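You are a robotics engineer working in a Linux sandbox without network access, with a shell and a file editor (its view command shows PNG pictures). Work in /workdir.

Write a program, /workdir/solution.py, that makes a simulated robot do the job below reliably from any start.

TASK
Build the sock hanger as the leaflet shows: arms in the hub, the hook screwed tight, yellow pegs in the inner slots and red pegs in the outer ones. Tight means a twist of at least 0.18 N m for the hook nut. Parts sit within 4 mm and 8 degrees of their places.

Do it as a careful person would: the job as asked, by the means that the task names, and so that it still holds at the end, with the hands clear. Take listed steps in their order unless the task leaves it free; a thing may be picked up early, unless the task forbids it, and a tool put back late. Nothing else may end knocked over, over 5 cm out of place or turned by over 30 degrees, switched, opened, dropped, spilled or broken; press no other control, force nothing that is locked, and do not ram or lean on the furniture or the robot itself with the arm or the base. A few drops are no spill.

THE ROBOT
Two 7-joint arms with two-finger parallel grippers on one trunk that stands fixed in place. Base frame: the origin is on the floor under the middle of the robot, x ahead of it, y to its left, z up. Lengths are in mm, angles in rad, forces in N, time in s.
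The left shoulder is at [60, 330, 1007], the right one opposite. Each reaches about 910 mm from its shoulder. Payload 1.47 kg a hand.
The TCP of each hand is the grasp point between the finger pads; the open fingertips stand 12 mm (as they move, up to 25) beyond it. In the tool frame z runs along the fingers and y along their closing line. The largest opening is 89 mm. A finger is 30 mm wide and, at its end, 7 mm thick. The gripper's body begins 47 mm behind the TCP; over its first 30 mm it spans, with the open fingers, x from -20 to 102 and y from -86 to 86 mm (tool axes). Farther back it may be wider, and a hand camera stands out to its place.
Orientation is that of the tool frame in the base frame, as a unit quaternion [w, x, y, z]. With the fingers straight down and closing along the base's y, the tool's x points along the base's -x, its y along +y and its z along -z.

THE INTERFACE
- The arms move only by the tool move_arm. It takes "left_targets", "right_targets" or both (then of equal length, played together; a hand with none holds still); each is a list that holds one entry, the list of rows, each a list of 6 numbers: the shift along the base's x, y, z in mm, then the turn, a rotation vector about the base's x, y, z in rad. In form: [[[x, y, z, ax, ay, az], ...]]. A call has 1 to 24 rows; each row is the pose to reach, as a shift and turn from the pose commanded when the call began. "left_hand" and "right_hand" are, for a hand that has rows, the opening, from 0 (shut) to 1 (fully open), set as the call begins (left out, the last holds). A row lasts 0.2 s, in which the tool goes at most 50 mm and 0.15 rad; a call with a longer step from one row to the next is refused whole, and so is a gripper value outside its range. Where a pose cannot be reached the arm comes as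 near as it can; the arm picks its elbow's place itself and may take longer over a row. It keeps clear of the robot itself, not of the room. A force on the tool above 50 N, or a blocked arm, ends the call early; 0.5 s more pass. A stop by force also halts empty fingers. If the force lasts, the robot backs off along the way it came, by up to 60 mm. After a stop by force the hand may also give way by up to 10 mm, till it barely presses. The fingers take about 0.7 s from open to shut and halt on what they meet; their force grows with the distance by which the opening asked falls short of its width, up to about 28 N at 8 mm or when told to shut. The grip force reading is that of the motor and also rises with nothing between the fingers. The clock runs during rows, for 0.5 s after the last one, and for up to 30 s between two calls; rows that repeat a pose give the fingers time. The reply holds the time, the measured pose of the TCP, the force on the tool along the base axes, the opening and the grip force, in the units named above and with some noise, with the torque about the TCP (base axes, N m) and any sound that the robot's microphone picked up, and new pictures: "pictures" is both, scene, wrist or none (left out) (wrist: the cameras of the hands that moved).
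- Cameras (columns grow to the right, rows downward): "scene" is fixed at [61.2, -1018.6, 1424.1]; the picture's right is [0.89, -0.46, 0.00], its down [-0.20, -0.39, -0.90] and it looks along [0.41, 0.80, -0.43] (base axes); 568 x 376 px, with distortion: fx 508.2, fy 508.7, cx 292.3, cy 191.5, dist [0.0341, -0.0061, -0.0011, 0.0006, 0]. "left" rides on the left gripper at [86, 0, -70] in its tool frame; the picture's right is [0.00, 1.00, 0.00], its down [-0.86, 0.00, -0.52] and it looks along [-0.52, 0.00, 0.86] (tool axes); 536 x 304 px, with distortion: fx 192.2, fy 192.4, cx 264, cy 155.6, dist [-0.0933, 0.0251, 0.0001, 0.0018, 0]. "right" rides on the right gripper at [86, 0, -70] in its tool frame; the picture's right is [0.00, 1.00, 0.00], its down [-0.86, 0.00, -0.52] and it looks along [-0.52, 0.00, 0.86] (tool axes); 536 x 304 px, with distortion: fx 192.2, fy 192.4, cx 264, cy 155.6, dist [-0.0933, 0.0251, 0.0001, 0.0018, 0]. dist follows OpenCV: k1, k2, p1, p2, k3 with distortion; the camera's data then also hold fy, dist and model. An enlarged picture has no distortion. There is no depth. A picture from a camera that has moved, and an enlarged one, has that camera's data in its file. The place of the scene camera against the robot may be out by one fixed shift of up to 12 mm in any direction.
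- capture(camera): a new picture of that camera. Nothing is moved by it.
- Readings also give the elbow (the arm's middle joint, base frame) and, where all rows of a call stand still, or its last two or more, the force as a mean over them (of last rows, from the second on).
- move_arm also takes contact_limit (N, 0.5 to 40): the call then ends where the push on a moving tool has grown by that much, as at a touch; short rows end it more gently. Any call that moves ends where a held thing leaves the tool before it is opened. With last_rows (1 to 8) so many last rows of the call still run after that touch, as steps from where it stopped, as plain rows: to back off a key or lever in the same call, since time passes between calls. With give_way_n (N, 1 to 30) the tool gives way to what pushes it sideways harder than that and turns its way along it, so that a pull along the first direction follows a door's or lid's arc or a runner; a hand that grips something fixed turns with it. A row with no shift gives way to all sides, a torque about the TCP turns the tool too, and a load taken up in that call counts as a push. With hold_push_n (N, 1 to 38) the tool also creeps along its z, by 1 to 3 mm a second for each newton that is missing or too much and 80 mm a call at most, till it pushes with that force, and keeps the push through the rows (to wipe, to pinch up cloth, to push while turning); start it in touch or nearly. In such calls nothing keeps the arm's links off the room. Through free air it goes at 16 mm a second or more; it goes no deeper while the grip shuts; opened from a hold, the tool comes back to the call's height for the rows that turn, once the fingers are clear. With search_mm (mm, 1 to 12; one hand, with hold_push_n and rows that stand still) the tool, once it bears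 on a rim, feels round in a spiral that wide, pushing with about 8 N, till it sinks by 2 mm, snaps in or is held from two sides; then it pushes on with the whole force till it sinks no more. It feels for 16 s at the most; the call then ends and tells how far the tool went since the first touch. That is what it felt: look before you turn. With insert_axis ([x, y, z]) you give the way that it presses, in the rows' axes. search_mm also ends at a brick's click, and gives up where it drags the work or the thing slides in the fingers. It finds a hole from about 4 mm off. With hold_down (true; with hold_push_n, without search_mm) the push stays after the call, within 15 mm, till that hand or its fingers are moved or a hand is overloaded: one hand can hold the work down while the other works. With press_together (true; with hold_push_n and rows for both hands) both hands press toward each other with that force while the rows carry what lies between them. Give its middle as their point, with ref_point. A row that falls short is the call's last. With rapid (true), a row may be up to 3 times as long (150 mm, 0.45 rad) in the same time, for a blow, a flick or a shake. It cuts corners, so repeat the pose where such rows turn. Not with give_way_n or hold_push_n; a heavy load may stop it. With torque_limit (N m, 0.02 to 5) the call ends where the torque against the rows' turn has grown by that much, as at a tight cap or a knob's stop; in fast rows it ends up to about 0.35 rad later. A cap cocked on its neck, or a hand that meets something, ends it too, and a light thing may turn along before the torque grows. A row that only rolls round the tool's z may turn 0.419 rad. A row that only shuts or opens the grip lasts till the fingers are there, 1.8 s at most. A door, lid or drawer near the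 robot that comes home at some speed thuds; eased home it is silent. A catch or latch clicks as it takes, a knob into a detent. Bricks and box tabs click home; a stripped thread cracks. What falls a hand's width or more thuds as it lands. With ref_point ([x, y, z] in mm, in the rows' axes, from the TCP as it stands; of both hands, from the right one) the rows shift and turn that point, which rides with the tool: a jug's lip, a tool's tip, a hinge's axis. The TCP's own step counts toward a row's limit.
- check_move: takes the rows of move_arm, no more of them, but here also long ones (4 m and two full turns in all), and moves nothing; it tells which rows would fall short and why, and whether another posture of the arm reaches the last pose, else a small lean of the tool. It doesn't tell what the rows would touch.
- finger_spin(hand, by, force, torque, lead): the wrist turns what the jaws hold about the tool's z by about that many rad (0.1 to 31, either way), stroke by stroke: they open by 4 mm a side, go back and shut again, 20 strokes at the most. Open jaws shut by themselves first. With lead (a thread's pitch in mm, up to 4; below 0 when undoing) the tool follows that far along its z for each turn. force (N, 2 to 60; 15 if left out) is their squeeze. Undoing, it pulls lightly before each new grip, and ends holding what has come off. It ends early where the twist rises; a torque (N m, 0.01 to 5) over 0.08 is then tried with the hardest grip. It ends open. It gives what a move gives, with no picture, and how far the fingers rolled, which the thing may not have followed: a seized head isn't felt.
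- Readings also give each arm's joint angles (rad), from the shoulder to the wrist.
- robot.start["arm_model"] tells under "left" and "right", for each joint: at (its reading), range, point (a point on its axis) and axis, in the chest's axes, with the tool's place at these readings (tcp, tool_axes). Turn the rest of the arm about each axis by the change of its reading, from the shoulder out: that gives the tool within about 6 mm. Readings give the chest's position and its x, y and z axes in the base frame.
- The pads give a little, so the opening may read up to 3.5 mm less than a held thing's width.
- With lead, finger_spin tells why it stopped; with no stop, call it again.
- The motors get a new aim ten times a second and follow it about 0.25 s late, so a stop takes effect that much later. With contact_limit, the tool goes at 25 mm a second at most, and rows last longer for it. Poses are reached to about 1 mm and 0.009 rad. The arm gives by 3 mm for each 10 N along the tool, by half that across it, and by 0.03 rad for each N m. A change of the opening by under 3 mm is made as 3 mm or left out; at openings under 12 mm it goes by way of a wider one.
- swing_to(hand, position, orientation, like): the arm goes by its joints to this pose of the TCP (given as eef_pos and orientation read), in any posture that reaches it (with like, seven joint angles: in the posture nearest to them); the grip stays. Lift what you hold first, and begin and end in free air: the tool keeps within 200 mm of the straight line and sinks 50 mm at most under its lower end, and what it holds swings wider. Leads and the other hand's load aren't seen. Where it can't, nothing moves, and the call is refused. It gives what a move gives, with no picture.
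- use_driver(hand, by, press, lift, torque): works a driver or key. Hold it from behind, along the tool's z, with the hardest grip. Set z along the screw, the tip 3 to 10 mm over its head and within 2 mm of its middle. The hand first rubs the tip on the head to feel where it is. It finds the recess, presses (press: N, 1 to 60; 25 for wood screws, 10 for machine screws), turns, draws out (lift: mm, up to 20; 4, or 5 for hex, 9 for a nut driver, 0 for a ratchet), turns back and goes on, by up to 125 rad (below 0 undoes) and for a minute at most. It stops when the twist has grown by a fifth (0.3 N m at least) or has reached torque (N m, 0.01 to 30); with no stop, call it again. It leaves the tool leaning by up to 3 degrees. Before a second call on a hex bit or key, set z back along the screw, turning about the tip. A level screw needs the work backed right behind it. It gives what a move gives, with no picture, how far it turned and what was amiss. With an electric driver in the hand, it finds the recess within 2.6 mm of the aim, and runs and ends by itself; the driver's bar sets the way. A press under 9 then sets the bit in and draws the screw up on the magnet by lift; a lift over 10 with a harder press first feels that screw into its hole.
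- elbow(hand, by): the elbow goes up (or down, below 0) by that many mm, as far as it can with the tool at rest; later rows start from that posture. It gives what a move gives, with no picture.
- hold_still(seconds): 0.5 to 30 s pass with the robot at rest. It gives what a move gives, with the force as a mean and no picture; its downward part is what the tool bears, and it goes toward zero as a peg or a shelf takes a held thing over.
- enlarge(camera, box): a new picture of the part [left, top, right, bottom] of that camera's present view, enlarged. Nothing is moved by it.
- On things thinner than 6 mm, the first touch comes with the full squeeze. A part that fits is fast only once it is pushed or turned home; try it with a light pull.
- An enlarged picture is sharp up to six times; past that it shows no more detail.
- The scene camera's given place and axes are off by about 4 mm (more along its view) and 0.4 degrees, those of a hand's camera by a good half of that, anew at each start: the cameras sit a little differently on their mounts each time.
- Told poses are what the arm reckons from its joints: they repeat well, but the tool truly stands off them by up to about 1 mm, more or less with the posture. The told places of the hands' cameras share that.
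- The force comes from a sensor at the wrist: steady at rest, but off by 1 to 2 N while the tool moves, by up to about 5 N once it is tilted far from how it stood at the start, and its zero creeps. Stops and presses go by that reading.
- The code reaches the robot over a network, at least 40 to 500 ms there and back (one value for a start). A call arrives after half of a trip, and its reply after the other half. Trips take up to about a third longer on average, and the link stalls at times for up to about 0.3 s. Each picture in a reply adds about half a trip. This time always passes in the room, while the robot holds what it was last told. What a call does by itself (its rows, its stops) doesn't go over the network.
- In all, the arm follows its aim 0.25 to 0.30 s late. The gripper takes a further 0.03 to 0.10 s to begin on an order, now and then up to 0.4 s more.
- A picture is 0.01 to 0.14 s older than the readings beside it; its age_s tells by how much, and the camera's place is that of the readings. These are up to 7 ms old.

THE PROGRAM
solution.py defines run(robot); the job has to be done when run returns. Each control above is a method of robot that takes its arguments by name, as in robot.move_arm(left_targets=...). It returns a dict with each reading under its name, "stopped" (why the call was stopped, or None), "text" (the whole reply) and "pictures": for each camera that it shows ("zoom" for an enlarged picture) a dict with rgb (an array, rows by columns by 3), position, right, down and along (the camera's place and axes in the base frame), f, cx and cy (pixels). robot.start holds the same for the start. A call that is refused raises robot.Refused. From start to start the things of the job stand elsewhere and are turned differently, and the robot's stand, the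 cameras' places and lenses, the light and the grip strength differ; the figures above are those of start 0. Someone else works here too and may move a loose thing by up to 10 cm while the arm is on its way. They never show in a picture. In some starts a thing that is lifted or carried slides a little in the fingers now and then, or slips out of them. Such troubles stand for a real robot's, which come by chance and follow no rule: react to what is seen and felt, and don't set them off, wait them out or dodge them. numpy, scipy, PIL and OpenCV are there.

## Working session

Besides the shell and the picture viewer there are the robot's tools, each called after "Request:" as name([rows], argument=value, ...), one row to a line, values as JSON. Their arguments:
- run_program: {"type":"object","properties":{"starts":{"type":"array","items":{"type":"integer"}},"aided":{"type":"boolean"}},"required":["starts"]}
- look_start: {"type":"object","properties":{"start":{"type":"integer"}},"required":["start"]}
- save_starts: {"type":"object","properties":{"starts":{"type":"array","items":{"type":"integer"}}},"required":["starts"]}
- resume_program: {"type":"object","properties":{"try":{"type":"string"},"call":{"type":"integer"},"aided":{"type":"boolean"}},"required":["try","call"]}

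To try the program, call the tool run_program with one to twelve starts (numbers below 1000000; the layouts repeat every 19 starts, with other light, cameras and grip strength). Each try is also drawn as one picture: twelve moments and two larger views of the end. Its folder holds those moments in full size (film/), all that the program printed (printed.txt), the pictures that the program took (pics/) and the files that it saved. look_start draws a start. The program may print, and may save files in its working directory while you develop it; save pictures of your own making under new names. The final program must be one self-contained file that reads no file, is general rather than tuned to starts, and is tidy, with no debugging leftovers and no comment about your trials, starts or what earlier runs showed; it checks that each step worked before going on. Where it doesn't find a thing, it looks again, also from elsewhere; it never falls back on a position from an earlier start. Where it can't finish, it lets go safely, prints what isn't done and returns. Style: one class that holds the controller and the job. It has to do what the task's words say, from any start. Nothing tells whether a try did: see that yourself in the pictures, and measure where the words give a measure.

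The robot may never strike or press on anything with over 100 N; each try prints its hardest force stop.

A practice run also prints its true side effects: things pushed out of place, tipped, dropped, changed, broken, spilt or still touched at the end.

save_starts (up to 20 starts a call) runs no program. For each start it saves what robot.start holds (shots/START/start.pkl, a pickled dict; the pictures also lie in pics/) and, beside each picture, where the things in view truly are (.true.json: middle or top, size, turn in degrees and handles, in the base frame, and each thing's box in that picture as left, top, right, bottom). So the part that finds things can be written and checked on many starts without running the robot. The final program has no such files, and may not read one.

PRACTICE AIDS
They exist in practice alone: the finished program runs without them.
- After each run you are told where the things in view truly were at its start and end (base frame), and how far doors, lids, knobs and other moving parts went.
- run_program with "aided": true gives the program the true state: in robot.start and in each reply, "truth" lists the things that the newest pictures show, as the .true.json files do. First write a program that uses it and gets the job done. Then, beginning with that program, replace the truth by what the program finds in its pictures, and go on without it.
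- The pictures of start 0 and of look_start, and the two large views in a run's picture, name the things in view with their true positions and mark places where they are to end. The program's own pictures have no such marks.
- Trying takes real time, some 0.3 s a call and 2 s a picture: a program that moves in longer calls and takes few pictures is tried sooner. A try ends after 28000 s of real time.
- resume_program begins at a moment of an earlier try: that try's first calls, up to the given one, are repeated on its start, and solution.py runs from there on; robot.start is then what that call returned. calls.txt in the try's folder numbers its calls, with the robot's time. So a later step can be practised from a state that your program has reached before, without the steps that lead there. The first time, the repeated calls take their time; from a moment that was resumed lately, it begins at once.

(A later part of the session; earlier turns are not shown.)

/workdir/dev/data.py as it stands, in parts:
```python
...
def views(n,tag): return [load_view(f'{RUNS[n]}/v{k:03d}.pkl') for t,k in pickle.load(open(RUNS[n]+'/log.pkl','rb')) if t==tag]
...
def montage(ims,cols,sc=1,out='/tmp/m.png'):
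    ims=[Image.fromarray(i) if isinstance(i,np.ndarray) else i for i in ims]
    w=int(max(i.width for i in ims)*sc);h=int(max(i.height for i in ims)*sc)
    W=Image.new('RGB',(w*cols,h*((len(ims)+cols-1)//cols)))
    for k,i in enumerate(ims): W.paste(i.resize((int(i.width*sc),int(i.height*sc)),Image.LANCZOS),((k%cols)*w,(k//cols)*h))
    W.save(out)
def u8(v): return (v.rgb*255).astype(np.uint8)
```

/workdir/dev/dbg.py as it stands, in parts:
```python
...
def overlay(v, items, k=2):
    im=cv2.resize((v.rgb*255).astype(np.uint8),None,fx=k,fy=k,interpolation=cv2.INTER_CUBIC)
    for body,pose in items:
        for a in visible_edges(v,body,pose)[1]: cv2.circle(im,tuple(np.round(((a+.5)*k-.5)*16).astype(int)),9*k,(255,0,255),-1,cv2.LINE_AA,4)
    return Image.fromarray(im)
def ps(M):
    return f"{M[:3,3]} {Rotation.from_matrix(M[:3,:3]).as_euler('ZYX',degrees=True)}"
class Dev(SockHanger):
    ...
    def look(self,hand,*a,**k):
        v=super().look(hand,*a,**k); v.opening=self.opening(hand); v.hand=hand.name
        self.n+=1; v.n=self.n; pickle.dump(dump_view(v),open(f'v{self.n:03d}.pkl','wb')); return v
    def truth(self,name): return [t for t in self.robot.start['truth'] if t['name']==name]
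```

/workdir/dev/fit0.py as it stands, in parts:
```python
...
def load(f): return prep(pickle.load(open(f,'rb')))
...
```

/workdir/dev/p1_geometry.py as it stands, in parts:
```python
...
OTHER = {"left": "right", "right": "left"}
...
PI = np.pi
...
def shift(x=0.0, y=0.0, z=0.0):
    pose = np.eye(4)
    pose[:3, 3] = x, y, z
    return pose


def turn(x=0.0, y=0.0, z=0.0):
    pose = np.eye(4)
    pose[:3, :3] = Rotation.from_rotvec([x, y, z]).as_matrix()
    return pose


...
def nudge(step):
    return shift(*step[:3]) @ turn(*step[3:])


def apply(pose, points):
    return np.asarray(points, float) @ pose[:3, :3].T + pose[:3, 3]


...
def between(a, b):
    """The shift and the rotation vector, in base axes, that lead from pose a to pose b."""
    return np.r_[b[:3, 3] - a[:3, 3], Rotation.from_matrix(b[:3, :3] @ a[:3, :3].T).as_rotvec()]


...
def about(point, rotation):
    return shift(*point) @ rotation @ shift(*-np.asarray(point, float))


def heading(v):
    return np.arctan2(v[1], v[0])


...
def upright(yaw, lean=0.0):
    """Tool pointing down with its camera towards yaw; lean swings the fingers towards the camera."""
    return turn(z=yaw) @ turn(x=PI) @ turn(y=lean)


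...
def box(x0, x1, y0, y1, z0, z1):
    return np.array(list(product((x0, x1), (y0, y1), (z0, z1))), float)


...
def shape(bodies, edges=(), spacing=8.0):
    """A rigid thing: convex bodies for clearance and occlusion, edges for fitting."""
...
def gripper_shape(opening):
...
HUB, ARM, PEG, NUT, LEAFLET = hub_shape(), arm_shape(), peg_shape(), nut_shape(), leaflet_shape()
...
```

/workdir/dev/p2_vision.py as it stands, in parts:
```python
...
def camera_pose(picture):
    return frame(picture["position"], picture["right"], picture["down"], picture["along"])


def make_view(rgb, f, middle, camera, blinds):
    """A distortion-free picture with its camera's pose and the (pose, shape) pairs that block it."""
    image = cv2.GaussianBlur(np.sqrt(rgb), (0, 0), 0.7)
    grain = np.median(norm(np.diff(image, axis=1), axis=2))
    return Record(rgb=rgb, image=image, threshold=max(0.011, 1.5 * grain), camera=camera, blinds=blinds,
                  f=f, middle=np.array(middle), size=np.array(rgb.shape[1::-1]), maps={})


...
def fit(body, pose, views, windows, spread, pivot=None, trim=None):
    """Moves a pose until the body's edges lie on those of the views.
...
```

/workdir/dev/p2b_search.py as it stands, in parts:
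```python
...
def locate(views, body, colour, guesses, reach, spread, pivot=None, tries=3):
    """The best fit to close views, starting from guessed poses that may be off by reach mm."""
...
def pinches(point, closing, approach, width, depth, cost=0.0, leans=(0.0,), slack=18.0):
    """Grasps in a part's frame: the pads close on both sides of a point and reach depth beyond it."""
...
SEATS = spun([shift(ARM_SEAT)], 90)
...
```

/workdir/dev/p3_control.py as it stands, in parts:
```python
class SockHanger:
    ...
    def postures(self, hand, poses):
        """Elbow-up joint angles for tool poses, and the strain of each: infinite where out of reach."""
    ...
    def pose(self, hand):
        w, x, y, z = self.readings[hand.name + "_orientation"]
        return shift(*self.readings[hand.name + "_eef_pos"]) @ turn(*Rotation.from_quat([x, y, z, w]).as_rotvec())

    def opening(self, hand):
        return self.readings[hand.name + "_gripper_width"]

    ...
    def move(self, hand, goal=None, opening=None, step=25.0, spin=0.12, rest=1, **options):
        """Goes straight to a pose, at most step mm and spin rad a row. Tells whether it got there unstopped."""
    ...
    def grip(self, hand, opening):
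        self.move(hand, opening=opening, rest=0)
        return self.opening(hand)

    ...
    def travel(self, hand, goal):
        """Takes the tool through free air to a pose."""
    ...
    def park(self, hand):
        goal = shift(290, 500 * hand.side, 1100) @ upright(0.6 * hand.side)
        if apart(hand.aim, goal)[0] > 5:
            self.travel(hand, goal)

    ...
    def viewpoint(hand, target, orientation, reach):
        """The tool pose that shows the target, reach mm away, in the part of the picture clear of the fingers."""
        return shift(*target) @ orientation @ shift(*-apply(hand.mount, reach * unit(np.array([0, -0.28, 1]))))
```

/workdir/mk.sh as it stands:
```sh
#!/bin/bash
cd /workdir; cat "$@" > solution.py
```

```bash
cd /workdir && cat dev/p3_control.py dev/dbg.py dev/data.py dev/t_detect.py dev/e5.py
```

```text
class SockHanger:
    """The controller of both arms and the job that it does with them."""

    def __init__(self, robot):
        self.robot = robot
        self.readings = dict(robot.start)
        self.hands = {name: self.describe_hand(name) for name in HANDS}
        self.left, self.right = self.hands.values()
        self.table = TABLE_HEIGHT
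        self.things = []

    # ------------------------------------------------------------ kinematics

    def describe_hand(self, name):
        start = self.robot.start
        model, picture = start["arm_model"][name], start["pictures"][name]
        chest = frame(start["chest position"], *start["chest axes"])
        axes = unit(np.array(model["axis"]) @ chest[:3, :3].T)
        home = chest @ frame(model["tcp"], *model["tool_axes"])
        aim = frame(start[name + "_eef_pos"], *home[:3, :3].T)
        return Record(name=name, side=1 if name == "left" else -1, zero=np.array(model["at"]),
                      limits=np.array(model["range"]).T, points=apply(chest, model["point"]), axes=axes,
                      cross=np.array([np.cross(np.eye(3), axis) for axis in axes]), home=home, aim=aim,
                      mount=inv(aim) @ camera_pose(picture), trim=np.eye(4), lens=picture, load=None)

    @staticmethod
    def forward(hand, postures):
        """Tool poses, joint points and joint axes for rows of joint angles."""
        angles = np.atleast_2d(postures) - hand.zero
        rotation, offset = np.tile(np.eye(3), (len(angles), 1, 1)), np.zeros((len(angles), 3))
        points, axes = [], []
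        for point, axis, cross, angle in zip(hand.points, hand.axes, hand.cross, angles.T[:, :, None, None]):
            points.append(rotation @ point + offset)
            axes.append(rotation @ axis)
            rotation = rotation @ (np.eye(3) + np.sin(angle) * cross + (1 - np.cos(angle)) * cross @ cross)
            offset = points[-1] - rotation @ point
        poses = np.tile(np.eye(4), (len(angles), 1, 1))
        poses[:, :3, :3], poses[:, :3, 3] = rotation, offset
        return poses @ hand.home, np.stack(points, 1), np.stack(axes, 1)

    def postures(self, hand, poses):
        """Elbow-up joint angles for tool poses, and the strain of each: infinite where out of reach."""
        poses = np.asarray(poses).reshape(-1, 4, 4)
        wrist = poses[:, :3, 3] - 240 * poses[:, :3, 2] - hand.points[0]
        q = np.tile([0, 0.2, 0, 1.7, 0, 1.3, 0], (len(poses), 1))
        q[:, 0] = heading(wrist.T) * hand.axes[0, 2]
        now = self.forward(hand, q)[0]
        twist = np.swapaxes(now[:, :3, :3], 1, 2) @ poses[:, :3, :3]
        spin = np.arctan2(twist[:, 1, 0] - twist[:, 0, 1], twist[:, 0, 0] + twist[:, 1, 1])
        q[:, 6] = spin * np.sign(hand.axes[6] @ hand.home[:3, 2])
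        free, todo = [0, 1, 3, 4, 5, 6], np.arange(len(poses))
        for _ in range(30):
            now, points, axes = self.forward(hand, q[todo])
            turns = Rotation.from_matrix(poses[todo, :3, :3] @ np.swapaxes(now[:, :3, :3], 1, 2)).as_rotvec()
            error = np.c_[(poses[todo, :3, 3] - now[:, :3, 3]) / 300, turns]
            slopes = np.concatenate([np.cross(axes, now[:, None, :3, 3] - points) / 300, axes], 2)[:, free]
            step = np.linalg.solve(slopes @ np.swapaxes(slopes, 1, 2) + 1e-3 * np.eye(6), slopes @ error[..., None])[..., 0]
            q[todo[:, None], free] += step / np.maximum(1, np.abs(step).max(1, keepdims=True) / 0.5)
            q[:, 3] = np.maximum(q[:, 3], 0.45)
            todo = todo[norm(error, axis=1) > 1e-3]
            if not len(todo):
                break
        q[:, [4, 6]] = wrap(q[:, [4, 6]])
        room = np.minimum(q - hand.limits[0], hand.limits[1] - q).min(1) - 0.07
        slack = np.minimum.reduce([room * 2, (q[:, 3] - 0.62), (q[:, 5] - 0.25)])
        strain = np.where(slack > 0, np.maximum(0, 1 - slack / 0.4) ** 2, np.inf)
        strain[todo] = np.inf
        return q, strain

    def joints(self, hand):
        return np.array(self.readings[hand.name + "_joint angles"])

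    def pose(self, hand):
        w, x, y, z = self.readings[hand.name + "_orientation"]
        return shift(*self.readings[hand.name + "_eef_pos"]) @ turn(*Rotation.from_quat([x, y, z, w]).as_rotvec())

    def opening(self, hand):
        return self.readings[hand.name + "_gripper_width"]

    # ------------------------------------------------------------ clearance

    def stance(self, hand, posture=None, opening=None):
        """A hand's tool pose, gripper shape and arm (as balls) in a posture, by default the present one."""
        poses, points, _ = self.forward(hand, self.joints(hand) if posture is None else posture)
        tool, (shoulder, elbow, wrist) = poses[0], points[0, [0, 3, 5]]
        balls = np.vstack([np.linspace(shoulder, elbow, 5), np.linspace(elbow, wrist, 7)[1:],
                           apply(tool, [(0, 0, -245), (0, 0, -205), (0, 0, -165)])])
        return Record(tool=tool, gripper=gripper_shape(round(self.opening(hand) if opening is None else opening)),
                      balls=balls, radii=np.array([70] * 5 + [70, 70, 65, 60, 60, 55, 52, 45, 42]))

    def obstacles(self, *ignored):
        return [(thing.pose, thing.shape) for thing in self.things
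                if thing.pose is not None and not any(thing is other for other in ignored)]

    @staticmethod
    def gap(points, obstacles, radii=0.0):
        """The least distance, up to 40 mm, of points or balls from (pose, shape) pairs."""
        least, radii = 40.0, np.broadcast_to(radii, len(points))
        for pose, body in obstacles:
            near = norm(points - apply(pose, body.centre), axis=1) < body.radius + radii + least
            if near.any():
                least = min(least, (distance(body, apply(inv(pose), points[near])) - radii[near]).min())
        return least

    def mutual_gap(self, a, b):
        """The least distance between two stances, the grippers among themselves left aside."""
        balls = (norm(a.balls[:, None] - b.balls, axis=2) - a.radii[:, None] - b.radii).min()
        return min(balls, self.gap(a.balls, [(b.tool, b.gripper)], a.radii),
                   self.gap(b.balls, [(a.tool, a.gripper)], b.radii))

    def arm_gap(self, stance, obstacles):
        """How far the arm's links stay from the table and the obstacles."""
        over_table = stance.balls[:, 2] - stance.radii - self.table - 25
        return min(over_table.min(), self.gap(stance.balls, obstacles, stance.radii))

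    def clearance(self, hand, posture, obstacles, other):
        """The free room round the arm, its gripper and its load in a posture."""
        stance = self.stance(hand, posture)
        points = apply(stance.tool, stance.gripper.skin)
        if hand.load:
            points = np.vstack([points, apply(stance.tool @ hand.load.grip, hand.load.shape.skin)])
        return min(points[:, 2].min() - self.table - 22, self.gap(points, obstacles + [(other.tool, other.gripper)]),
                   self.arm_gap(stance, obstacles), self.mutual_gap(stance, other))

    # ------------------------------------------------------------ motion

    def call(self, control, **arguments):
        reply = getattr(self.robot, control)(**arguments)
        self.readings.update(reply)
        return reply

    def move(self, hand, goal=None, opening=None, step=25.0, spin=0.12, rest=1, **options):
        """Goes straight to a pose, at most step mm and spin rad a row. Tells whether it got there unstopped."""
        goal = hand.aim if goal is None else goal
        if opening is not None:
            options[hand.name + "_hand"] = float(np.clip(opening / FULL_OPENING, 0, 1))
        while True:
            way = between(hand.aim, goal)
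            count = int(max(norm(way[:3]) / step, norm(way[3:]) / spin)) + 1
            shares = np.minimum(np.arange(1, count + rest + 1) / count, 1)[:24]
            reply = self.call("move_arm", **{hand.name + "_targets": [np.outer(shares, way).tolist()]}, **options)
            if reply["stopped"]:
                hand.aim = self.pose(hand)
                return False
            hand.aim = advance(hand.aim, way * shares[-1])
            if shares[-1] == 1:
                return True

    def grip(self, hand, opening):
        self.move(hand, opening=opening, rest=0)
        return self.opening(hand)

    def swing(self, hand, posture):
        goal = self.forward(hand, posture)[0][0]
        x, y, z, w = Rotation.from_matrix(goal[:3, :3]).as_quat().tolist()
        reply = self.call("swing_to", hand=hand.name, position=goal[:3, 3].tolist(), orientation=[w, x, y, z],
                          like=posture.tolist())
        hand.aim = self.pose(hand) if reply["stopped"] else goal
        return not reply["stopped"]

    def route(self, hand, goal):
        """Postures that lead to the goal posture, raised at the shoulder as far as the way needs it."""
        obstacles, other = self.obstacles(), self.stance(self.hands[OTHER[hand.name]])
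        start = self.joints(hand)
        ends = [self.clearance(hand, q, obstacles, other) for q in (start, goal)]

        def free(a, b):
            path = np.linspace(a, b, int((np.abs(b - a) / [0.03, 0.03, 0.1, 0.04, 0.08, 0.08, 0.15]).max()) + 2)
            tips = self.forward(hand, path)[0][:, :3, 3]
            if tips[:, 2].min() < min(tips[0, 2], tips[-1, 2]) - 35:
                return False
            need = 16 if ends[0] > 20 < ends[1] else np.minimum(16, np.minimum(
                ends[0] - 2 + 0.1 * norm(tips - self.pose(hand)[:3, 3], axis=1),
                ends[1] - 2 + 0.1 * norm(tips - self.forward(hand, goal)[0][0, :3, 3], axis=1)))
            return all(self.clearance(hand, q, obstacles, other) > room
                       for q, room in zip(path, np.broadcast_to(need, len(path))))

        lifts = (0, 0.12, 0.25, 0.42, 0.65)
        for first, last in sorted(product(lifts, repeat=2), key=lambda pair: max(pair) + 0.3 * sum(pair)):
            stops = [start] + [q - lift * np.eye(7)[1] for q, lift in ((start, first), (goal, last)) if lift] + [goal]
            if all(free(a, b) for a, b in zip(stops, stops[1:])):
                return stops
        return None

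    def travel(self, hand, goal):
        """Takes the tool through free air to a pose."""
        (posture,), (strain,) = self.postures(hand, goal)
        stops = self.route(hand, posture) if strain < np.inf else None
        if stops is None:
            raise RuntimeError(f"the {hand.name} hand has no free way")
        for a, b in zip(stops, stops[1:]):
            pieces = int(np.abs(b - a)[:6].max() / 1.1) + 1
            for q in np.linspace(a, b, pieces + 1)[1:]:
                if not self.swing(hand, q):
                    raise RuntimeError(f"the {hand.name} hand was stopped on its way: {self.readings['stopped']}")
        self.move(hand, goal, rest=0)

    def park(self, hand):
        goal = shift(290, 500 * hand.side, 1100) @ upright(0.6 * hand.side)
        if apart(hand.aim, goal)[0] > 5:
            self.travel(hand, goal)

    # ------------------------------------------------------------ looking

    def look(self, hand, points=None, margin=10.0):
        """A view through the hand's camera, enlarged to the given points and a margin in mm round them."""
        lens = hand.lens
        size = np.array(lens["rgb"].shape[1::-1])
        low, span = np.zeros(2), size
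        if points is not None:
            local = apply(inv(hand.aim @ hand.mount @ hand.trim), points)
            depth = np.maximum(local[:, 2:], 20)
            flat = np.clip(local[:, :2] / depth, -1.7, 1.7)
            square = (flat ** 2).sum(1, keepdims=True)
            flat *= 1 + lens["dist"][0] * square + lens["dist"][1] * square ** 2
            pixels = np.vstack([flat + s * margin / depth for s in (1, -1)]) * lens["f"] + (lens["cx"], lens["cy"])
            pixels = np.clip(pixels, 0, size)
            span = size * np.clip((np.ptp(pixels, axis=0) / size).max(), 1 / 6, 1)
            low = np.clip((pixels.min(0) + pixels.max(0) - span) / 2, 0, size - span)
        area = [int(round(v)) for v in (*low, *(low + span))]
        picture = self.call("enlarge", camera=hand.name, box=area)["pictures"]["zoom"]
        told = camera_pose(picture)
        tool, other = told @ inv(hand.mount), self.stance(self.hands[OTHER[hand.name]])
        view = make_view(picture, told @ hand.trim, [(tool, self.stance(hand).gripper.blinds)])
        if apart(tool, other.tool)[0] < 350:
            view.blinds.append((other.tool, other.gripper))
        view.tool, view.told = tool, told
        return view

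    @staticmethod
    def viewpoint(hand, target, orientation, reach):
        """The tool pose that shows the target, reach mm away, in the part of the picture clear of the fingers."""
        return shift(*target) @ orientation @ shift(*-apply(hand.mount, reach * unit(np.array([0, -0.28, 1]))))


import pickle, time
from PIL import Image
np.set_printoptions(precision=2, suppress=True, linewidth=160)
def dump_view(v):
    return dict(rgb=(v.rgb*255+.5).astype(np.uint8), f=v.f, cx=v.middle[0], cy=v.middle[1], camera=v.camera, told=v.told, tool=v.tool, opening=v.opening, hand=v.hand)
def load_view(f):
    d=pickle.load(open(f,'rb')); v=make_view(d['rgb'].astype(np.float32)/255,d['f'],(d['cx'],d['cy']),d['camera'],[(d['tool'],gripper_shape(round(d['opening'])).blinds)]); v.tool=d['tool']; v.told=d['told']; v.hand=d['hand']; v.opening=d['opening']; return v
def overlay(v, items, k=2):
    im=cv2.resize((v.rgb*255).astype(np.uint8),None,fx=k,fy=k,interpolation=cv2.INTER_CUBIC)
    for body,pose in items:
        for a in visible_edges(v,body,pose)[1]: cv2.circle(im,tuple(np.round(((a+.5)*k-.5)*16).astype(int)),9*k,(255,0,255),-1,cv2.LINE_AA,4)
    return Image.fromarray(im)
def ps(M):
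    return f"{M[:3,3]} {Rotation.from_matrix(M[:3,:3]).as_euler('ZYX',degrees=True)}"
class Dev(SockHanger):
    n=0
    def look(self,hand,*a,**k):
        v=super().look(hand,*a,**k); v.opening=self.opening(hand); v.hand=hand.name
        self.n+=1; v.n=self.n; pickle.dump(dump_view(v),open(f'v{self.n:03d}.pkl','wb')); return v
    def truth(self,name): return [t for t in self.robot.start['truth'] if t['name']==name]
import sys,pickle,glob,time
sys.path.insert(0,'/workdir')
G={}
for f in ('p1_geometry','p2_vision','p2b_search','p3_control','dbg'): exec(open(f'/workdir/dev/{f}.py').read(),G)
globals().update(G)
RUNS={n:(f'/workdir/runs/009_start{n or 19}' if n<10 else f'/workdir/runs/010_start{n}') for n in range(19)}
def views(n,tag): return [load_view(f'{RUNS[n]}/v{k:03d}.pkl') for t,k in pickle.load(open(RUNS[n]+'/log.pkl','rb')) if t==tag]
def truth(n,name): return [t for t in pickle.load(open(RUNS[n]+'/truth.pkl','rb')) if t['name']==name]
def montage(ims,cols,sc=1,out='/tmp/m.png'):
    ims=[Image.fromarray(i) if isinstance(i,np.ndarray) else i for i in ims]
    w=int(max(i.width for i in ims)*sc);h=int(max(i.height for i in ims)*sc)
    W=Image.new('RGB',(w*cols,h*((len(ims)+cols-1)//cols)))
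    for k,i in enumerate(ims): W.paste(i.resize((int(i.width*sc),int(i.height*sc)),Image.LANCZOS),((k%cols)*w,(k//cols)*h))
    W.save(out)
def u8(v): return (v.rgb*255).astype(np.uint8)
from data import *
import sys
from multiprocessing import Pool
NAME={'hook nut':'hook nut','arm':'hanger arm','red peg':'hanger peg','yellow peg':'hanger peg'}
PL=[(x,y) for x in range(310,830,100) for y in range(-500,760,100)]
def one(n):
    vs=views(n,'survey'); fs=views(n,'full'); out=[]; t0=time.time()
    for v in vs: v.cover=160
    for v in fs: v.cover=260
    L=search(fs,LEAFLET,'white',spun([resting(LEAFLET,LEVEL,0)],2,-30,31),740,[(x,y) for x in range(600,1100,100) for y in range(-200,600,100)])
    l=L[0]; l2=[k for k in L if norm(k.centre-l.centre)>40]
    s=f"{n} leaf {l.score:.2f} {l.centre[:2].round()} {np.degrees(heading(l.pose[:3,0])):.0f} next {l2[0].score if l2 else 0:.2f} {time.time()-t0:.0f}s"
    for v in vs: v.blinds.append((l.pose,LEAFLET))
    H=search(vs,HUB,'white',spun([resting(HUB,LEVEL,0)],10,0,90),740,PL)[0]; s+=f" hub {H.score:.2f}"
    for v in vs: v.blinds.append((H.pose,HUB))
    for kind in STEPS:
        keep=[]
        for r in search(vs,kind.shape,kind.colour,kind.rests,740,PL):
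            if all(norm(r.centre-k.centre)>30 for k in keep): keep.append(r)
        T=np.array([t['centre'] for t in truth(n,NAME[kind.name])]); N=len(kind.places)
        e=[norm((T-r.centre)[:,:2],axis=1).min() for r in keep]
        s+=f" |{kind.name[:3]} {keep[N-1].score:.2f}({max(e[:N]):.0f})"+(f" {keep[N].score:.2f}({e[N]:.0f})" if len(keep)>N else '')
    return s+f" {time.time()-t0:.0f}s"
if __name__=='__main__':
    cv2.setNumThreads(1)
    with Pool(2) as P:
        for l in P.map(one,range(19)): print(l)
def run(robot):
    j=Dev(robot); L,R=j.left,j.right
    tr=lambda n: j.truth(n)
    pickle.dump(robot.start['truth'],open('truth.pkl','wb'))
    hub=tr('sock hanger hub')[0]['centre']; bd=tr('hanger peg board')[0]['centre']
    j.things=[Record(pose=shift(hub[0],hub[1],844),shape=HUB),Record(pose=shift(max(bd[0]+205,hub[0]+100),hub[1],740),shape=shape([box(0,200,-330,330,0,200),box(70,200,-330,330,0,270)],spacing=100))]
    log=[]
    def shot(hand,tag,target,yaw,lean,reach,pts,margin):
        p=j.viewpoint(hand,target,upright(yaw,lean),reach)
        try: j.travel(hand,p)
        except RuntimeError as e: return False
        v=j.look(hand,pts,margin); log.append((tag,v.n)); return True
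    def near(hand,tag,c,r,reach,n):
        c=np.array(c,float); rad=heading(c-hand.points[0]); k=0
        for dy,lean in((0,.27),(1.57,.27),(-1.57,.27),(0,.6),(.8,.6),(-.8,.6)):
            if k<n: k+=shot(hand,tag,c,rad+dy,lean,reach,c[None],r)
    j.park(R)
    for hand,ys in((L,(570,330,90)),(R,(-150,-390))):
        for y in ys:
            if shot(hand,'survey',(530,y,760),(PI/2 if y in(570,-150) else -PI/2),0.27,480,box(200,860,y-170,y+170,760,760),0) and y in(330,90,-150):
                v=j.look(hand); log.append(('full',v.n))
        if hand is L:
            near(L,'hub',[hub[0],hub[1],820],70,240,3)
            for a in tr('hanger arm'): near(L,'arm',a['centre'],80,220,1)
        else:
            for a in tr('hook nut'): near(R,'nut',a['centre'],55,220,3)
            for a in tr('hanger peg')[:2]: near(R,'peg',np.array(a['centre'])+[0,0,25],45,200,1)
        j.park(hand)
    pickle.dump(log,open('log.pkl','wb'))
```

```bash
cd /workdir && ls start0/pics pics shots | head -40; ls runs/008_start0 | head -20; cat start0/pics/000_scene.true.json 2>/dev/null | head -c 3000; python -c "
import pickle
t=pickle.load(open('runs/009_start1/truth.pkl','rb'))
for a in t: print(a)
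"
```

```text
pics:

shots:
0
1
10
11
12
13
14
15
16
17
18
2
3
4
5
6
7
8
9

start0/pics:
000_left.json
000_left.png
000_right.json
000_right.png
000_scene.json
000_scene.png
calls.txt
film
film.png
log.pkl
pics
printed.txt
solution.py
truth.pkl
v001.pkl
v002.pkl
v003.pkl
v004.pkl
v005.pkl
v006.pkl
v007.pkl
v008.pkl
v009.pkl
v010.pkl
v011.pkl
v012.pkl
{'name': 'sock hanger hub', 'centre': [500.0, 298.0, 798.0], 'size': [100.0, 100.0, 116.0], 'yaw': 27.0, 'tilt': 0, 'foot_top_z': [740.0, 856.0]}
{'name': 'hanger arm', 'centre': [368.0, 565.0, 758.0], 'size': [122.0, 22.0, 20.0], 'yaw': -94.0, 'tilt': 0, 'foot_top_z': [748.0, 768.0]}
{'name': 'hanger peg', 'centre': [374.0, -8.0, 784.0], 'size': [24.0, 16.0, 72.0], 'yaw': -93.0, 'tilt': 0, 'foot_top_z': [748.0, 820.0]}
{'name': 'hanger peg', 'centre': [380.0, 96.0, 784.0], 'size': [24.0, 16.0, 72.0], 'yaw': -93.0, 'tilt': 0, 'foot_top_z': [748.0, 820.0]}
{'name': 'hanger arm', 'centre': [407.0, 536.0, 758.0], 'size': [122.0, 22.0, 20.0], 'yaw': -88.0, 'tilt': 0, 'foot_top_z': [748.0, 768.0]}
{'name': 'hanger peg', 'centre': [446.0, -64.0, 784.0], 'size': [24.0, 16.0, 72.0], 'yaw': -93.0, 'tilt': 0, 'foot_top_z': [748.0, 820.0]}
{'name': 'hanger peg', 'centre': [371.0, -60.0, 784.0], 'size': [24.0, 16.0, 72.0], 'yaw': -93.0, 'tilt': 0, 'foot_top_z': [748.0, 820.0]}
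{'name': 'hanger arm', 'centre': [498.0, 564.0, 755.0], 'size': [122.0, 22.0, 20.0], 'yaw': -104.0, 'tilt': 5, 'foot_top_z': [740.0, 770.0]}
{'name': 'hanger peg', 'centre': [452.0, 40.0, 784.0], 'size': [24.0, 16.0, 72.0], 'yaw': -93.0, 'tilt': 0, 'foot_top_z': [748.0, 820.0]}
{'name': 'hanger peg', 'centre': [449.0, -12.0, 784.0], 'size': [24.0, 16.0, 72.0], 'yaw': -93.0, 'tilt': 0, 'foot_top_z': [748.0, 820.0]}
{'name': 'hanger arm', 'centre': [598.0, 520.0, 752.0], 'size': [122.0, 22.0, 20.0], 'yaw': -34.0, 'tilt': 9, 'foot_top_z': [732.0, 771.0]}
{'name': 'hanger peg', 'centre': [377.0, 44.0, 784.0], 'size': [24.0, 16.0, 72.0], 'yaw': -93.0, 'tilt': 0, 'foot_top_z': [748.0, 820.0]}
{'name': 'hanger peg', 'centre': [455.0, 92.0, 784.0], 'size': [24.0, 16.0, 72.0], 'yaw': -93.0, 'tilt': 0, 'foot_top_z': [748.0, 820.0]}
{'name': 'hook nut', 'centre': [588.0, 65.0, 773.0], 'size': [52.0, 52.0, 84.0], 'yaw': -26.0, 'tilt': 91, 'foot_top_z': [746.0, 800.0]}
{'name': 'hanger peg board', 'centre': [465.0, 13.0, 758.0], 'size': [250.0, 270.0, 36.0], 'yaw': -93.0, 'tilt': 0, 'foot_top_z': [740.0, 776.0]}
{'name': 'yellow plug', 'centre': [674.0, -67.0, 754.0], 'size': [13.0, 13.0, 48.0], 'yaw': -90.0, 'tilt': 90, 'foot_top_z': [748.0, 761.0]}
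```

View /workdir/start0/pics/000_scene.png

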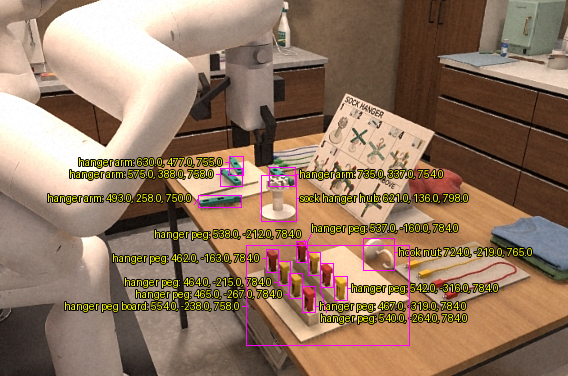

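```bash
cd /workdir/dev && python -c "
from data import *
for n in range(19):
    h=truth(n,'sock hanger hub')[0]; u=truth(n,'hook nut')[0]; b=truth(n,'hanger peg board')[0]
    P=np.array([p['centre'] for p in truth(n,'hanger peg')])
    print(n,'hub',h['centre'][:2],h['yaw'],'nut',u['centre'],u['yaw'],u['tilt'],'pegs x',P[:,0].min(),P[:,0].max(),'y',P[:,1].min(),P[:,1].max(), 'arms',[(int(a['centre'][0]),int(a['centre'][1]),int(a['yaw']),a['tilt']) for a in truth(n,'hanger arm')])
" | sed 's/\.0//g'; cat ../runs/009_start1/calls.txt | head -8
```

```text
0 hub [621, 136] -176 nut [724, -219, 765] -89 91 pegs x 462 542 y -319 -160 arms [(493, 258, 173, 0), (630, 477, -97, 5), (575, 388, -86, 0), (735, 337, 97, 170)]
1 hub [500, 298] 27 nut [588, 65, 773] -26 91 pegs x 371 455 y -64 96 arms [(368, 565, -94, 0), (407, 536, -88, 0), (498, 564, -104, 5), (598, 520, -34, 9)]
2 hub [499, 168] 37 nut [522, -170, 773] 15 91 pegs x 320 412 y -296 -133 arms [(317, 376, -104, 0), (305, 517, 82, 6), (450, 516, -43, 5), (566, 303, 46, 7)]
3 hub [727, 146] 71 nut [739, -47, 771] -2 83 pegs x 538 616 y -177 -19 arms [(571, 517, -65, 5), (579, 374, -81, 7), (698, 404, -43, 15), (720, 529, 136, 8)]
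4 hub [411, 187] 154 nut [495, -221, 773] 75 91 pegs x 328 415 y -218 -57 arms [(291, 561, -165, 8), (332, 353, -139, 13), (468, 494, 92, 5), (530, 461, -85, 5)]
5 hub [660, 143] 151 nut [609, -127, 773] 103 91 pegs x 486 563 y -301 -143 arms [(473, 304, -150, 12), (646, 383, 167, 10), (418, 449, -91, 90), (676, 511, 46, 5)]
6 hub [581, 125] -102 nut [674, -128, 773] -8 91 pegs x 469 545 y -299 -142 arms [(446, 458, 51, 0), (459, 309, -111, 22), (578, 349, -123, 0), (661, 327, 78, 15)]
7 hub [482, 107] 13 nut [403, -324, 771] -97 83 pegs x 370 447 y -270 -113 arms [(396, 338, 179, 5), (360, 500, -88, 5), (572, 311, -24, 7), (572, 464, 169, 5)]
8 hub [629, 149] -152 nut [552, -66, 756] 110 109 pegs x 421 514 y -319 -156 arms [(441, 321, -30, 13), (464, 524, 115, 6), (590, 518, 38, 5), (660, 336, 135, 0)]
9 hub [706, 0] -79 nut [664, -166, 773] -116 91 pegs x 515 599 y -337 -177 arms [(732, 493, -81, 5), (575, 410, -89, 0), (734, 264, 16, 5), (679, 383, -15, 5)]
10 hub [645, 235] -169 nut [619, -224, 768] -30 101 pegs x 438 516 y -174 -17 arms [(416, 449, 62, 5), (591, 447, -19, 5), (604, 362, -9, 5), (606, 541, -137, 5)]
11 hub [550, 109] 149 nut [539, -94, 773] -76 91 pegs x 364 440 y -229 -73 arms [(350, 507, 179, 7), (430, 367, -99, 7), (490, 543, -10, 5), (529, 376, -169, 13)]
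12 hub [473, 255] -44 nut [583, -115, 773] 15 91 pegs x 370 464 y -218 -54 arms [(348, 570, -81, 0), (441, 610, 97, 5), (615, 395, 47, 5), (530, 615, -55, 5)]
13 hub [468, 208] -133 nut [556, 10, 773] 72 91 pegs x 326 414 y -152 10 arms [(322, 522, 113, 7), (397, 647, 76, 5), (448, 519, -88, 0), (509, 556, 112, 5)]
14 hub [491, 281] -145 nut [507, -173, 773] 150 91 pegs x 326 404 y -171 -14 arms [(320, 508, -93, 0), (411, 396, 16, 5), (398, 488, -111, 0), (519, 426, 114, 5)]
15 hub [503, 219] -70 nut [594, 63, 756] 94 109 pegs x 377 458 y -177 -18 arms [(415, 399, -17, 22), (356, 580, 123, 5), (590, 535, 96, 5), (526, 548, -89, 5)]
16 hub [527, 149] -70 nut [576, -89, 771] 97 83 pegs x 369 461 y -258 -95 arms [(332, 352, 97, 20), (608, 367, 6, 9), (369, 516, -159, 6), (518, 386, 93, 0)]
17 hub [628, 262] 28 nut [715, 42, 768] 33 101 pegs x 486 562 y -82 75 arms [(653, 542, -174, 0), (589, 490, -9, 5), (565, 664, 96, 5), (671, 632, 125, 5)]
18 hub [655, 249] -171 nut [670, -104, 773] 172 91 pegs x 469 561 y -155 9 arms [(405, 449, 97, 180), (550, 577, -53, 5), (711, 480, 49, 9), (616, 436, -111, 7)]
1 2.3 s swing_to
2 4.8 s swing_to
3 5.8 s move_arm
4 11.3 s swing_to
5 12.3 s move_arm
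6 12.6 s enlarge
7 17.2 s swing_to
8 18.2 s move_arm
```

```bash
cd /workdir/dev && python -c "
from data import *
v=views(4,'full')+views(4,'hub')
montage([u8(x) for x in v],2,1.0)
print([x.rgb.shape for x in v])
"
```

```text
[(306, 536, 3), (306, 536, 3), (306, 536, 3), (306, 536, 3), (306, 536, 3), (306, 536, 3)]
```

View /tmp/m.png

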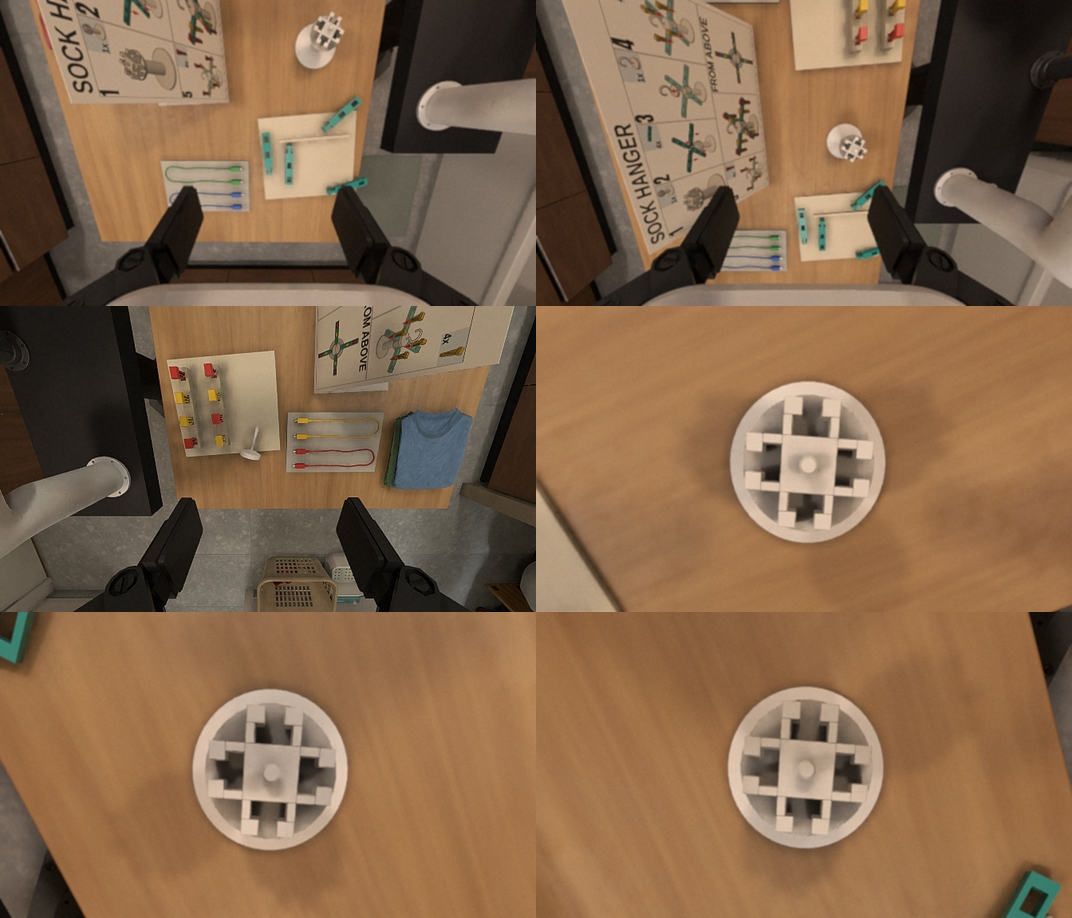

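```bash
cd /workdir && python - <<'E'
s=open('dev/p3_control.py').read()
old=s[s.index('        picture = self.call("enlarge"'):s.index('    @staticmethod\n    def viewpoint')]
new='''        picture = self.call("enlarge", camera=hand.name, box=area)["pictures"]["zoom"]
        told = camera_pose(picture)
        tool, other = told @ inv(hand.mount), self.hands[OTHER[hand.name]]
        blinds = [(tool, gripper_shape(round(self.opening(hand))).blinds),
                  (self.pose(other), gripper_shape(round(self.opening(other))))]
        view = make_view(picture["rgb"].astype(np.float32) / 255, picture["f"], (picture["cx"], picture["cy"]),
                         told @ hand.trim, blinds)
        view.tool, view.told = tool, told
        return view

'''
s=s.replace(old,new)
open('dev/p3_control.py','w').write(s)
E
cat > dev/x_common.py <<'E'
LOG=open('log.txt','w')
def log(*a):
    print(*a,file=LOG); LOG.flush()
def tpose(t,body):
    return shift(*t['centre'])@turn(z=np.radians(t['yaw']))@shift(*-body.centre)
class X(Dev):
    def save(self,tag):
        pickle.dump(dict(hands={k:vars(h) for k,h in self.hands.items()},things=self.things,readings={k:v for k,v in self.readings.items() if k!='pictures'},table=self.table,extra=self.extra),open(f'state_{tag}.pkl','wb')); log('SAVED',tag,'calls',self.calls,'clock',self.readings['clock'])
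    calls=0
    def call(self,c,**a):
        self.calls+=1
        r=super().call(c,**a); return r
    @classmethod
    def load(cls,robot,f):
        d=pickle.load(open(f,'rb')); j=cls.__new__(cls); j.robot=robot; j.readings=d['readings']; j.hands={k:Record(**h) for k,h in d['hands'].items()}
        j.left,j.right=j.hands.values(); j.table=d['table']; j.things=d['things']; j.extra=d['extra']; return j
    def st(self,hand,tag=''):
        r=self.readings; n=hand.name
        log(tag,ps(self.pose(hand)),'F',r[n+'_contact_force'],'T',r[n+'_wrist_torque'],'w',r[n+'_gripper_width'],r[n+'_grip_force'],'stop',r.get('stopped'),'|',' '.join(l for l in r.get('text','').split('\n') if 'sound' in l or 'heard' in l))
    def pic(self,v,items): overlay(v,items).save(f'o{v.n:03d}.png')
    def calibrate(self,hand,hub,prior):
        c=apply(hub.pose,(0,0,-15)); rad=heading(c-hand.points[0]); vs=[]
        for dy,lean,reach in ((0,.27,230),(1.5,-.15,190),(-1.5,-.15,190),(1.5,.6,190),(-1.5,.6,190),(0,-.2,170),(0,.7,190)):
            p=self.viewpoint(hand,c,upright(rad+dy,lean),reach)
            try: self.travel(hand,p)
            except RuntimeError as e: log('skip',dy,lean,e); continue
            v=self.look(hand,apply(hub.pose,HUB.corners),8); vs.append(v)
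            if len(vs)==1:
                r=locate([v],HUB,'white',[hub.pose],20,(8,8,2,.01,.01,.1)); log('hub first',ps(r.pose),r.score); first=r.pose
        r=fit(HUB,first,vs,(14,10,7,5,3,2,2),prior,trim=(2,2,2,.005,.005,.005))
        hand.trim=inv(vs[0].told)@vs[0].camera
        log('calib',hand.name,ps(r.pose),r.score,'trim',ps(hand.trim)); hub.pose=r.pose
        for v in vs:
            q=fit(HUB,r.pose,[v],(3,2),(3,3,3,.002,.002,.05)); log('   single',between(r.pose,q.pose)[:3],q.score)
    def inspect(self,hand,t,colour,guesses,reach=190):
        c=apply(t.pose,t.shape.centre); rad=heading(c-hand.points[0]); vs=[]
        for dy,lean in ((0,0),(0,.6),(1.2,.6),(-1.2,.6),(1.2,0),(-1.2,0)):
            if len(vs)==2: break
            try: self.travel(hand,self.viewpoint(hand,c,upright(rad+dy,lean),reach))
            except RuntimeError as e: continue
            vs.append(self.look(hand,c[None],t.shape.radius+10))
        r=locate(vs,t.shape,colour,guesses,20,(10,10,8,.2,.2,.2)); t.pose=r.pose; log('inspect',ps(r.pose),r.score)
        for v in vs: self.pic(v,[(t.shape,r.pose)])
    def held(self,hand,t,spread=(2,.3,2,.01,.08,.01)):
        v=self.look(hand,apply(hand.aim@t.grip,t.shape.corners),5)
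        r=fit(t.shape,v.tool@t.grip,[v],(14,9,6,4,3,2),spread,pivot=v.tool@shift(z=15))
        log('held',nudge(np.zeros(6)) is None or between(t.grip,inv(v.tool)@r.pose),r.score,r.count); t.grip=inv(v.tool)@r.pose; self.pic(v,[(t.shape,r.pose)])
E
cat > dev/x1.py <<'E'
def run(robot):
    j=X(robot); L,R=j.left,j.right; j.extra={'truth':robot.start['truth']}
    h=j.truth('sock hanger hub')[0]; bd=j.truth('hanger peg board')[0]['centre']
    hub=Record(pose=shift(*h['centre'][:2],844)@turn(z=np.radians(h['yaw'])),shape=HUB)
    arms=[Record(pose=tpose(t,ARM),shape=ARM) for t in j.truth('hanger arm')]
    j.things=[hub,Record(pose=shift(max(bd[0]+205,h['centre'][0]+100),h['centre'][1],740),shape=shape([box(0,200,-330,330,0,200),box(70,200,-330,330,0,270)],spacing=100))]+arms
    j.park(R)
    j.calibrate(L,hub,(5,5,3,.002,.002,.1))
    j.save('calib')
    done=[]
    for n,a in enumerate(arms):
        j.inspect(L,a,'teal',[about(apply(a.pose,ARM.centre),turn(z=k))@a.pose for k in (0,PI)])
        best=None
        for g in pinches((42,0,0),Y,-Z,21.9,10,0,(0,)):
            if g.pose[0,0]>0: continue
            for k in range(4):
                if k in done: continue
                s=j.postures(L,[a.pose@g.pose,hub.pose@SEATS[k]@g.pose])[1].sum()
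                if best is None or s<best[0]: best=(s,g,k)
        s,g,k=best; log('arm',n,'seat',k,'strain',s)
        if s==np.inf: continue
        j.grip(L,g.opening)
        j.travel(L,a.pose@g.pose@shift(z=-65))
        v=j.look(L,apply(a.pose,ARM.corners)); r=fit(ARM,a.pose,[v],(8,5,3,2),(3,3,.7,.02,.02,.05)); log('pre',between(a.pose,r.pose),r.score); a.pose=r.pose; j.pic(v,[(ARM,r.pose)])
        j.move(L,a.pose@g.pose@shift(z=-15),rest=0)
        j.move(L,a.pose@g.pose,step=3,contact_limit=5); j.st(L,'down')
        j.grip(L,0); j.st(L,'grip')
        a.grip=inv(g.pose); 
        j.move(L,shift(z=60)@L.aim); j.st(L,'lifted'); a.pose=None; L.load=a
        j.held(L,a)
        seat=hub.pose@SEATS[k]
        j.travel(L,shift(z=50)@seat@inv(a.grip))
        j.move(L,shift(z=28)@seat@inv(a.grip))
        j.held(L,a)
        v=j.look(L,apply(hub.pose,box(-32,32,-32,32,-20,0)),8); v.blinds+=[(v.tool@a.grip,ARM)]+[(hub.pose@SEATS[d],ARM) for d in done]
        r=fit(HUB,hub.pose,[v],(12,8,5,3,2),(3,3,1,.002,.002,.05)); log('hub',between(hub.pose,r.pose),r.score,r.count); j.pic(v,[(HUB,r.pose)])
        seat=r.pose@SEATS[k]
        j.move(L,shift(z=23)@seat@inv(a.grip)); j.st(L,'over')
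        for z in (19,16,12,8,4,2,0,-1,-2):
            ok=j.move(L,shift(z=z)@seat@inv(a.grip),step=2,contact_limit=6,rest=2); j.st(L,f'z{z}')
            if not ok: break
        log(j.readings['text'])
        j.grip(L,g.opening); L.load=None; a.pose=seat; done.append(k)
        j.move(L,L.aim@shift(z=-60))
        v=j.look(L,apply(seat,ARM.corners),30); r=fit(HUB,hub.pose,[v],(12,8,5,3,2),(3,3,1,.002,.002,.05)); hub.pose=r.pose; q=fit(ARM,r.pose@SEATS[k],[v],(6,4,3,2),(2,2,3,.05,.05,.05))
        log('after hub',ps(r.pose),r.score,'arm',ps(inv(r.pose@SEATS[k])@q.pose),q.score); j.pic(v,[(HUB,r.pose),(ARM,q.pose)])
    j.park(L); j.save('arms')
E
./mk.sh dev/p1_geometry.py dev/p2_vision.py dev/p2b_search.py dev/p3_control.py dev/dbg.py dev/x_common.py dev/x1.py; sed -i 's/^class X(Dev)/class XX(Dev)/' dev/x_common.py; sed -i 's/j=X(robot)/j=XX(robot)/' dev/x1.py; ./mk.sh dev/p1_geometry.py dev/p2_vision.py dev/p2b_search.py dev/p3_control.py dev/dbg.py dev/x_common.py dev/x1.py
```

```text
(no output)
```

Request:
run_program(starts=[1], aided=true)

```text
start 1: the program crashed; ended at 202 s after 131 calls; force stops 0; side effects: none; picture: runs/011_start1/film.png
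truly, at the start (base frame, mm): sock hanger hub middle [500.0, 298.0, 798.0], turned 27.0 degrees; hanger arm middle [368.0, 565.0, 758.0], turned -94.0 degrees; hanger peg middle [374.0, -8.0, 784.0], turned -93.0 degrees; hanger peg middle [380.0, 96.0, 784.0], turned -93.0 degrees; hanger arm middle [407.0, 536.0, 758.0], turned -88.0 degrees; hanger peg middle [446.0, -64.0, 784.0], turned -93.0 degrees; hanger peg middle [371.0, -60.0, 784.0], turned -93.0 degrees; hanger arm middle [498.0, 564.0, 755.0], turned -104.0 degrees; hanger peg middle [452.0, 40.0, 784.0], turned -93.0 degrees; hanger peg middle [449.0, -12.0, 784.0], turned -93.0 degrees; hanger arm middle [598.0, 520.0, 752.0], turned -34.0 degrees; hanger peg middle [377.0, 44.0, 784.0], turned -93.0 degrees; hanger peg middle [455.0, 92.0, 784.0], turned -93.0 degrees; hook nut middle [588.0, 65.0, 773.0], turned -26.0 degrees; hanger peg board middle [465.0, 13.0, 758.0], turned -93.0 degrees; yellow plug middle [674.0, -67.0, 754.0], turned -90.0 degrees
truly, at the end (base frame, mm): sock hanger hub middle [501.0, 297.0, 798.0], turned 28.0 degrees; hanger arm middle [367.0, 565.0, 758.0], turned -94.0 degrees; hanger peg middle [374.0, -8.0, 784.0], turned -93.0 degrees; hanger peg middle [380.0, 96.0, 784.0], turned -93.0 degrees; hanger arm middle [468.0, 362.0, 833.0], turned 118.0 degrees; hanger peg middle [446.0, -64.0, 784.0], turned -93.0 degrees; hanger peg middle [371.0, -60.0, 784.0], turned -93.0 degrees; hanger arm middle [436.0, 263.0, 833.0], turned -152.0 degrees; hanger peg middle [452.0, 40.0, 784.0], turned -93.0 degrees; hanger peg middle [449.0, -12.0, 784.0], turned -93.0 degrees; hanger arm middle [598.0, 520.0, 752.0], turned -34.0 degrees; hanger peg middle [377.0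, 44.0, 784.0], turned -93.0 degrees; hanger peg middle [455.0, 92.0, 784.0], turned -93.0 degrees; hook nut middle [588.0, 65.0, 773.0], turned -26.0 degrees; hanger arm board middle [468.0, 558.0, 748.0], turned -94.0 degrees; green plug middle [674.0, 607.0, 754.0], turned -90.0 degrees
Traceback (most recent call last):
  File "solution.py", line 935, in run
    j.travel(L,a.pose@g.pose@shift(z=-65))
    ~~~~~~~~^^^^^^^^^^^^^^^^^^^^^^^^^^^^^^
  File "solution.py", line 799, in travel
    raise RuntimeError(f"the {hand.name} hand has no free way")
RuntimeError: the left hand has no free way
```

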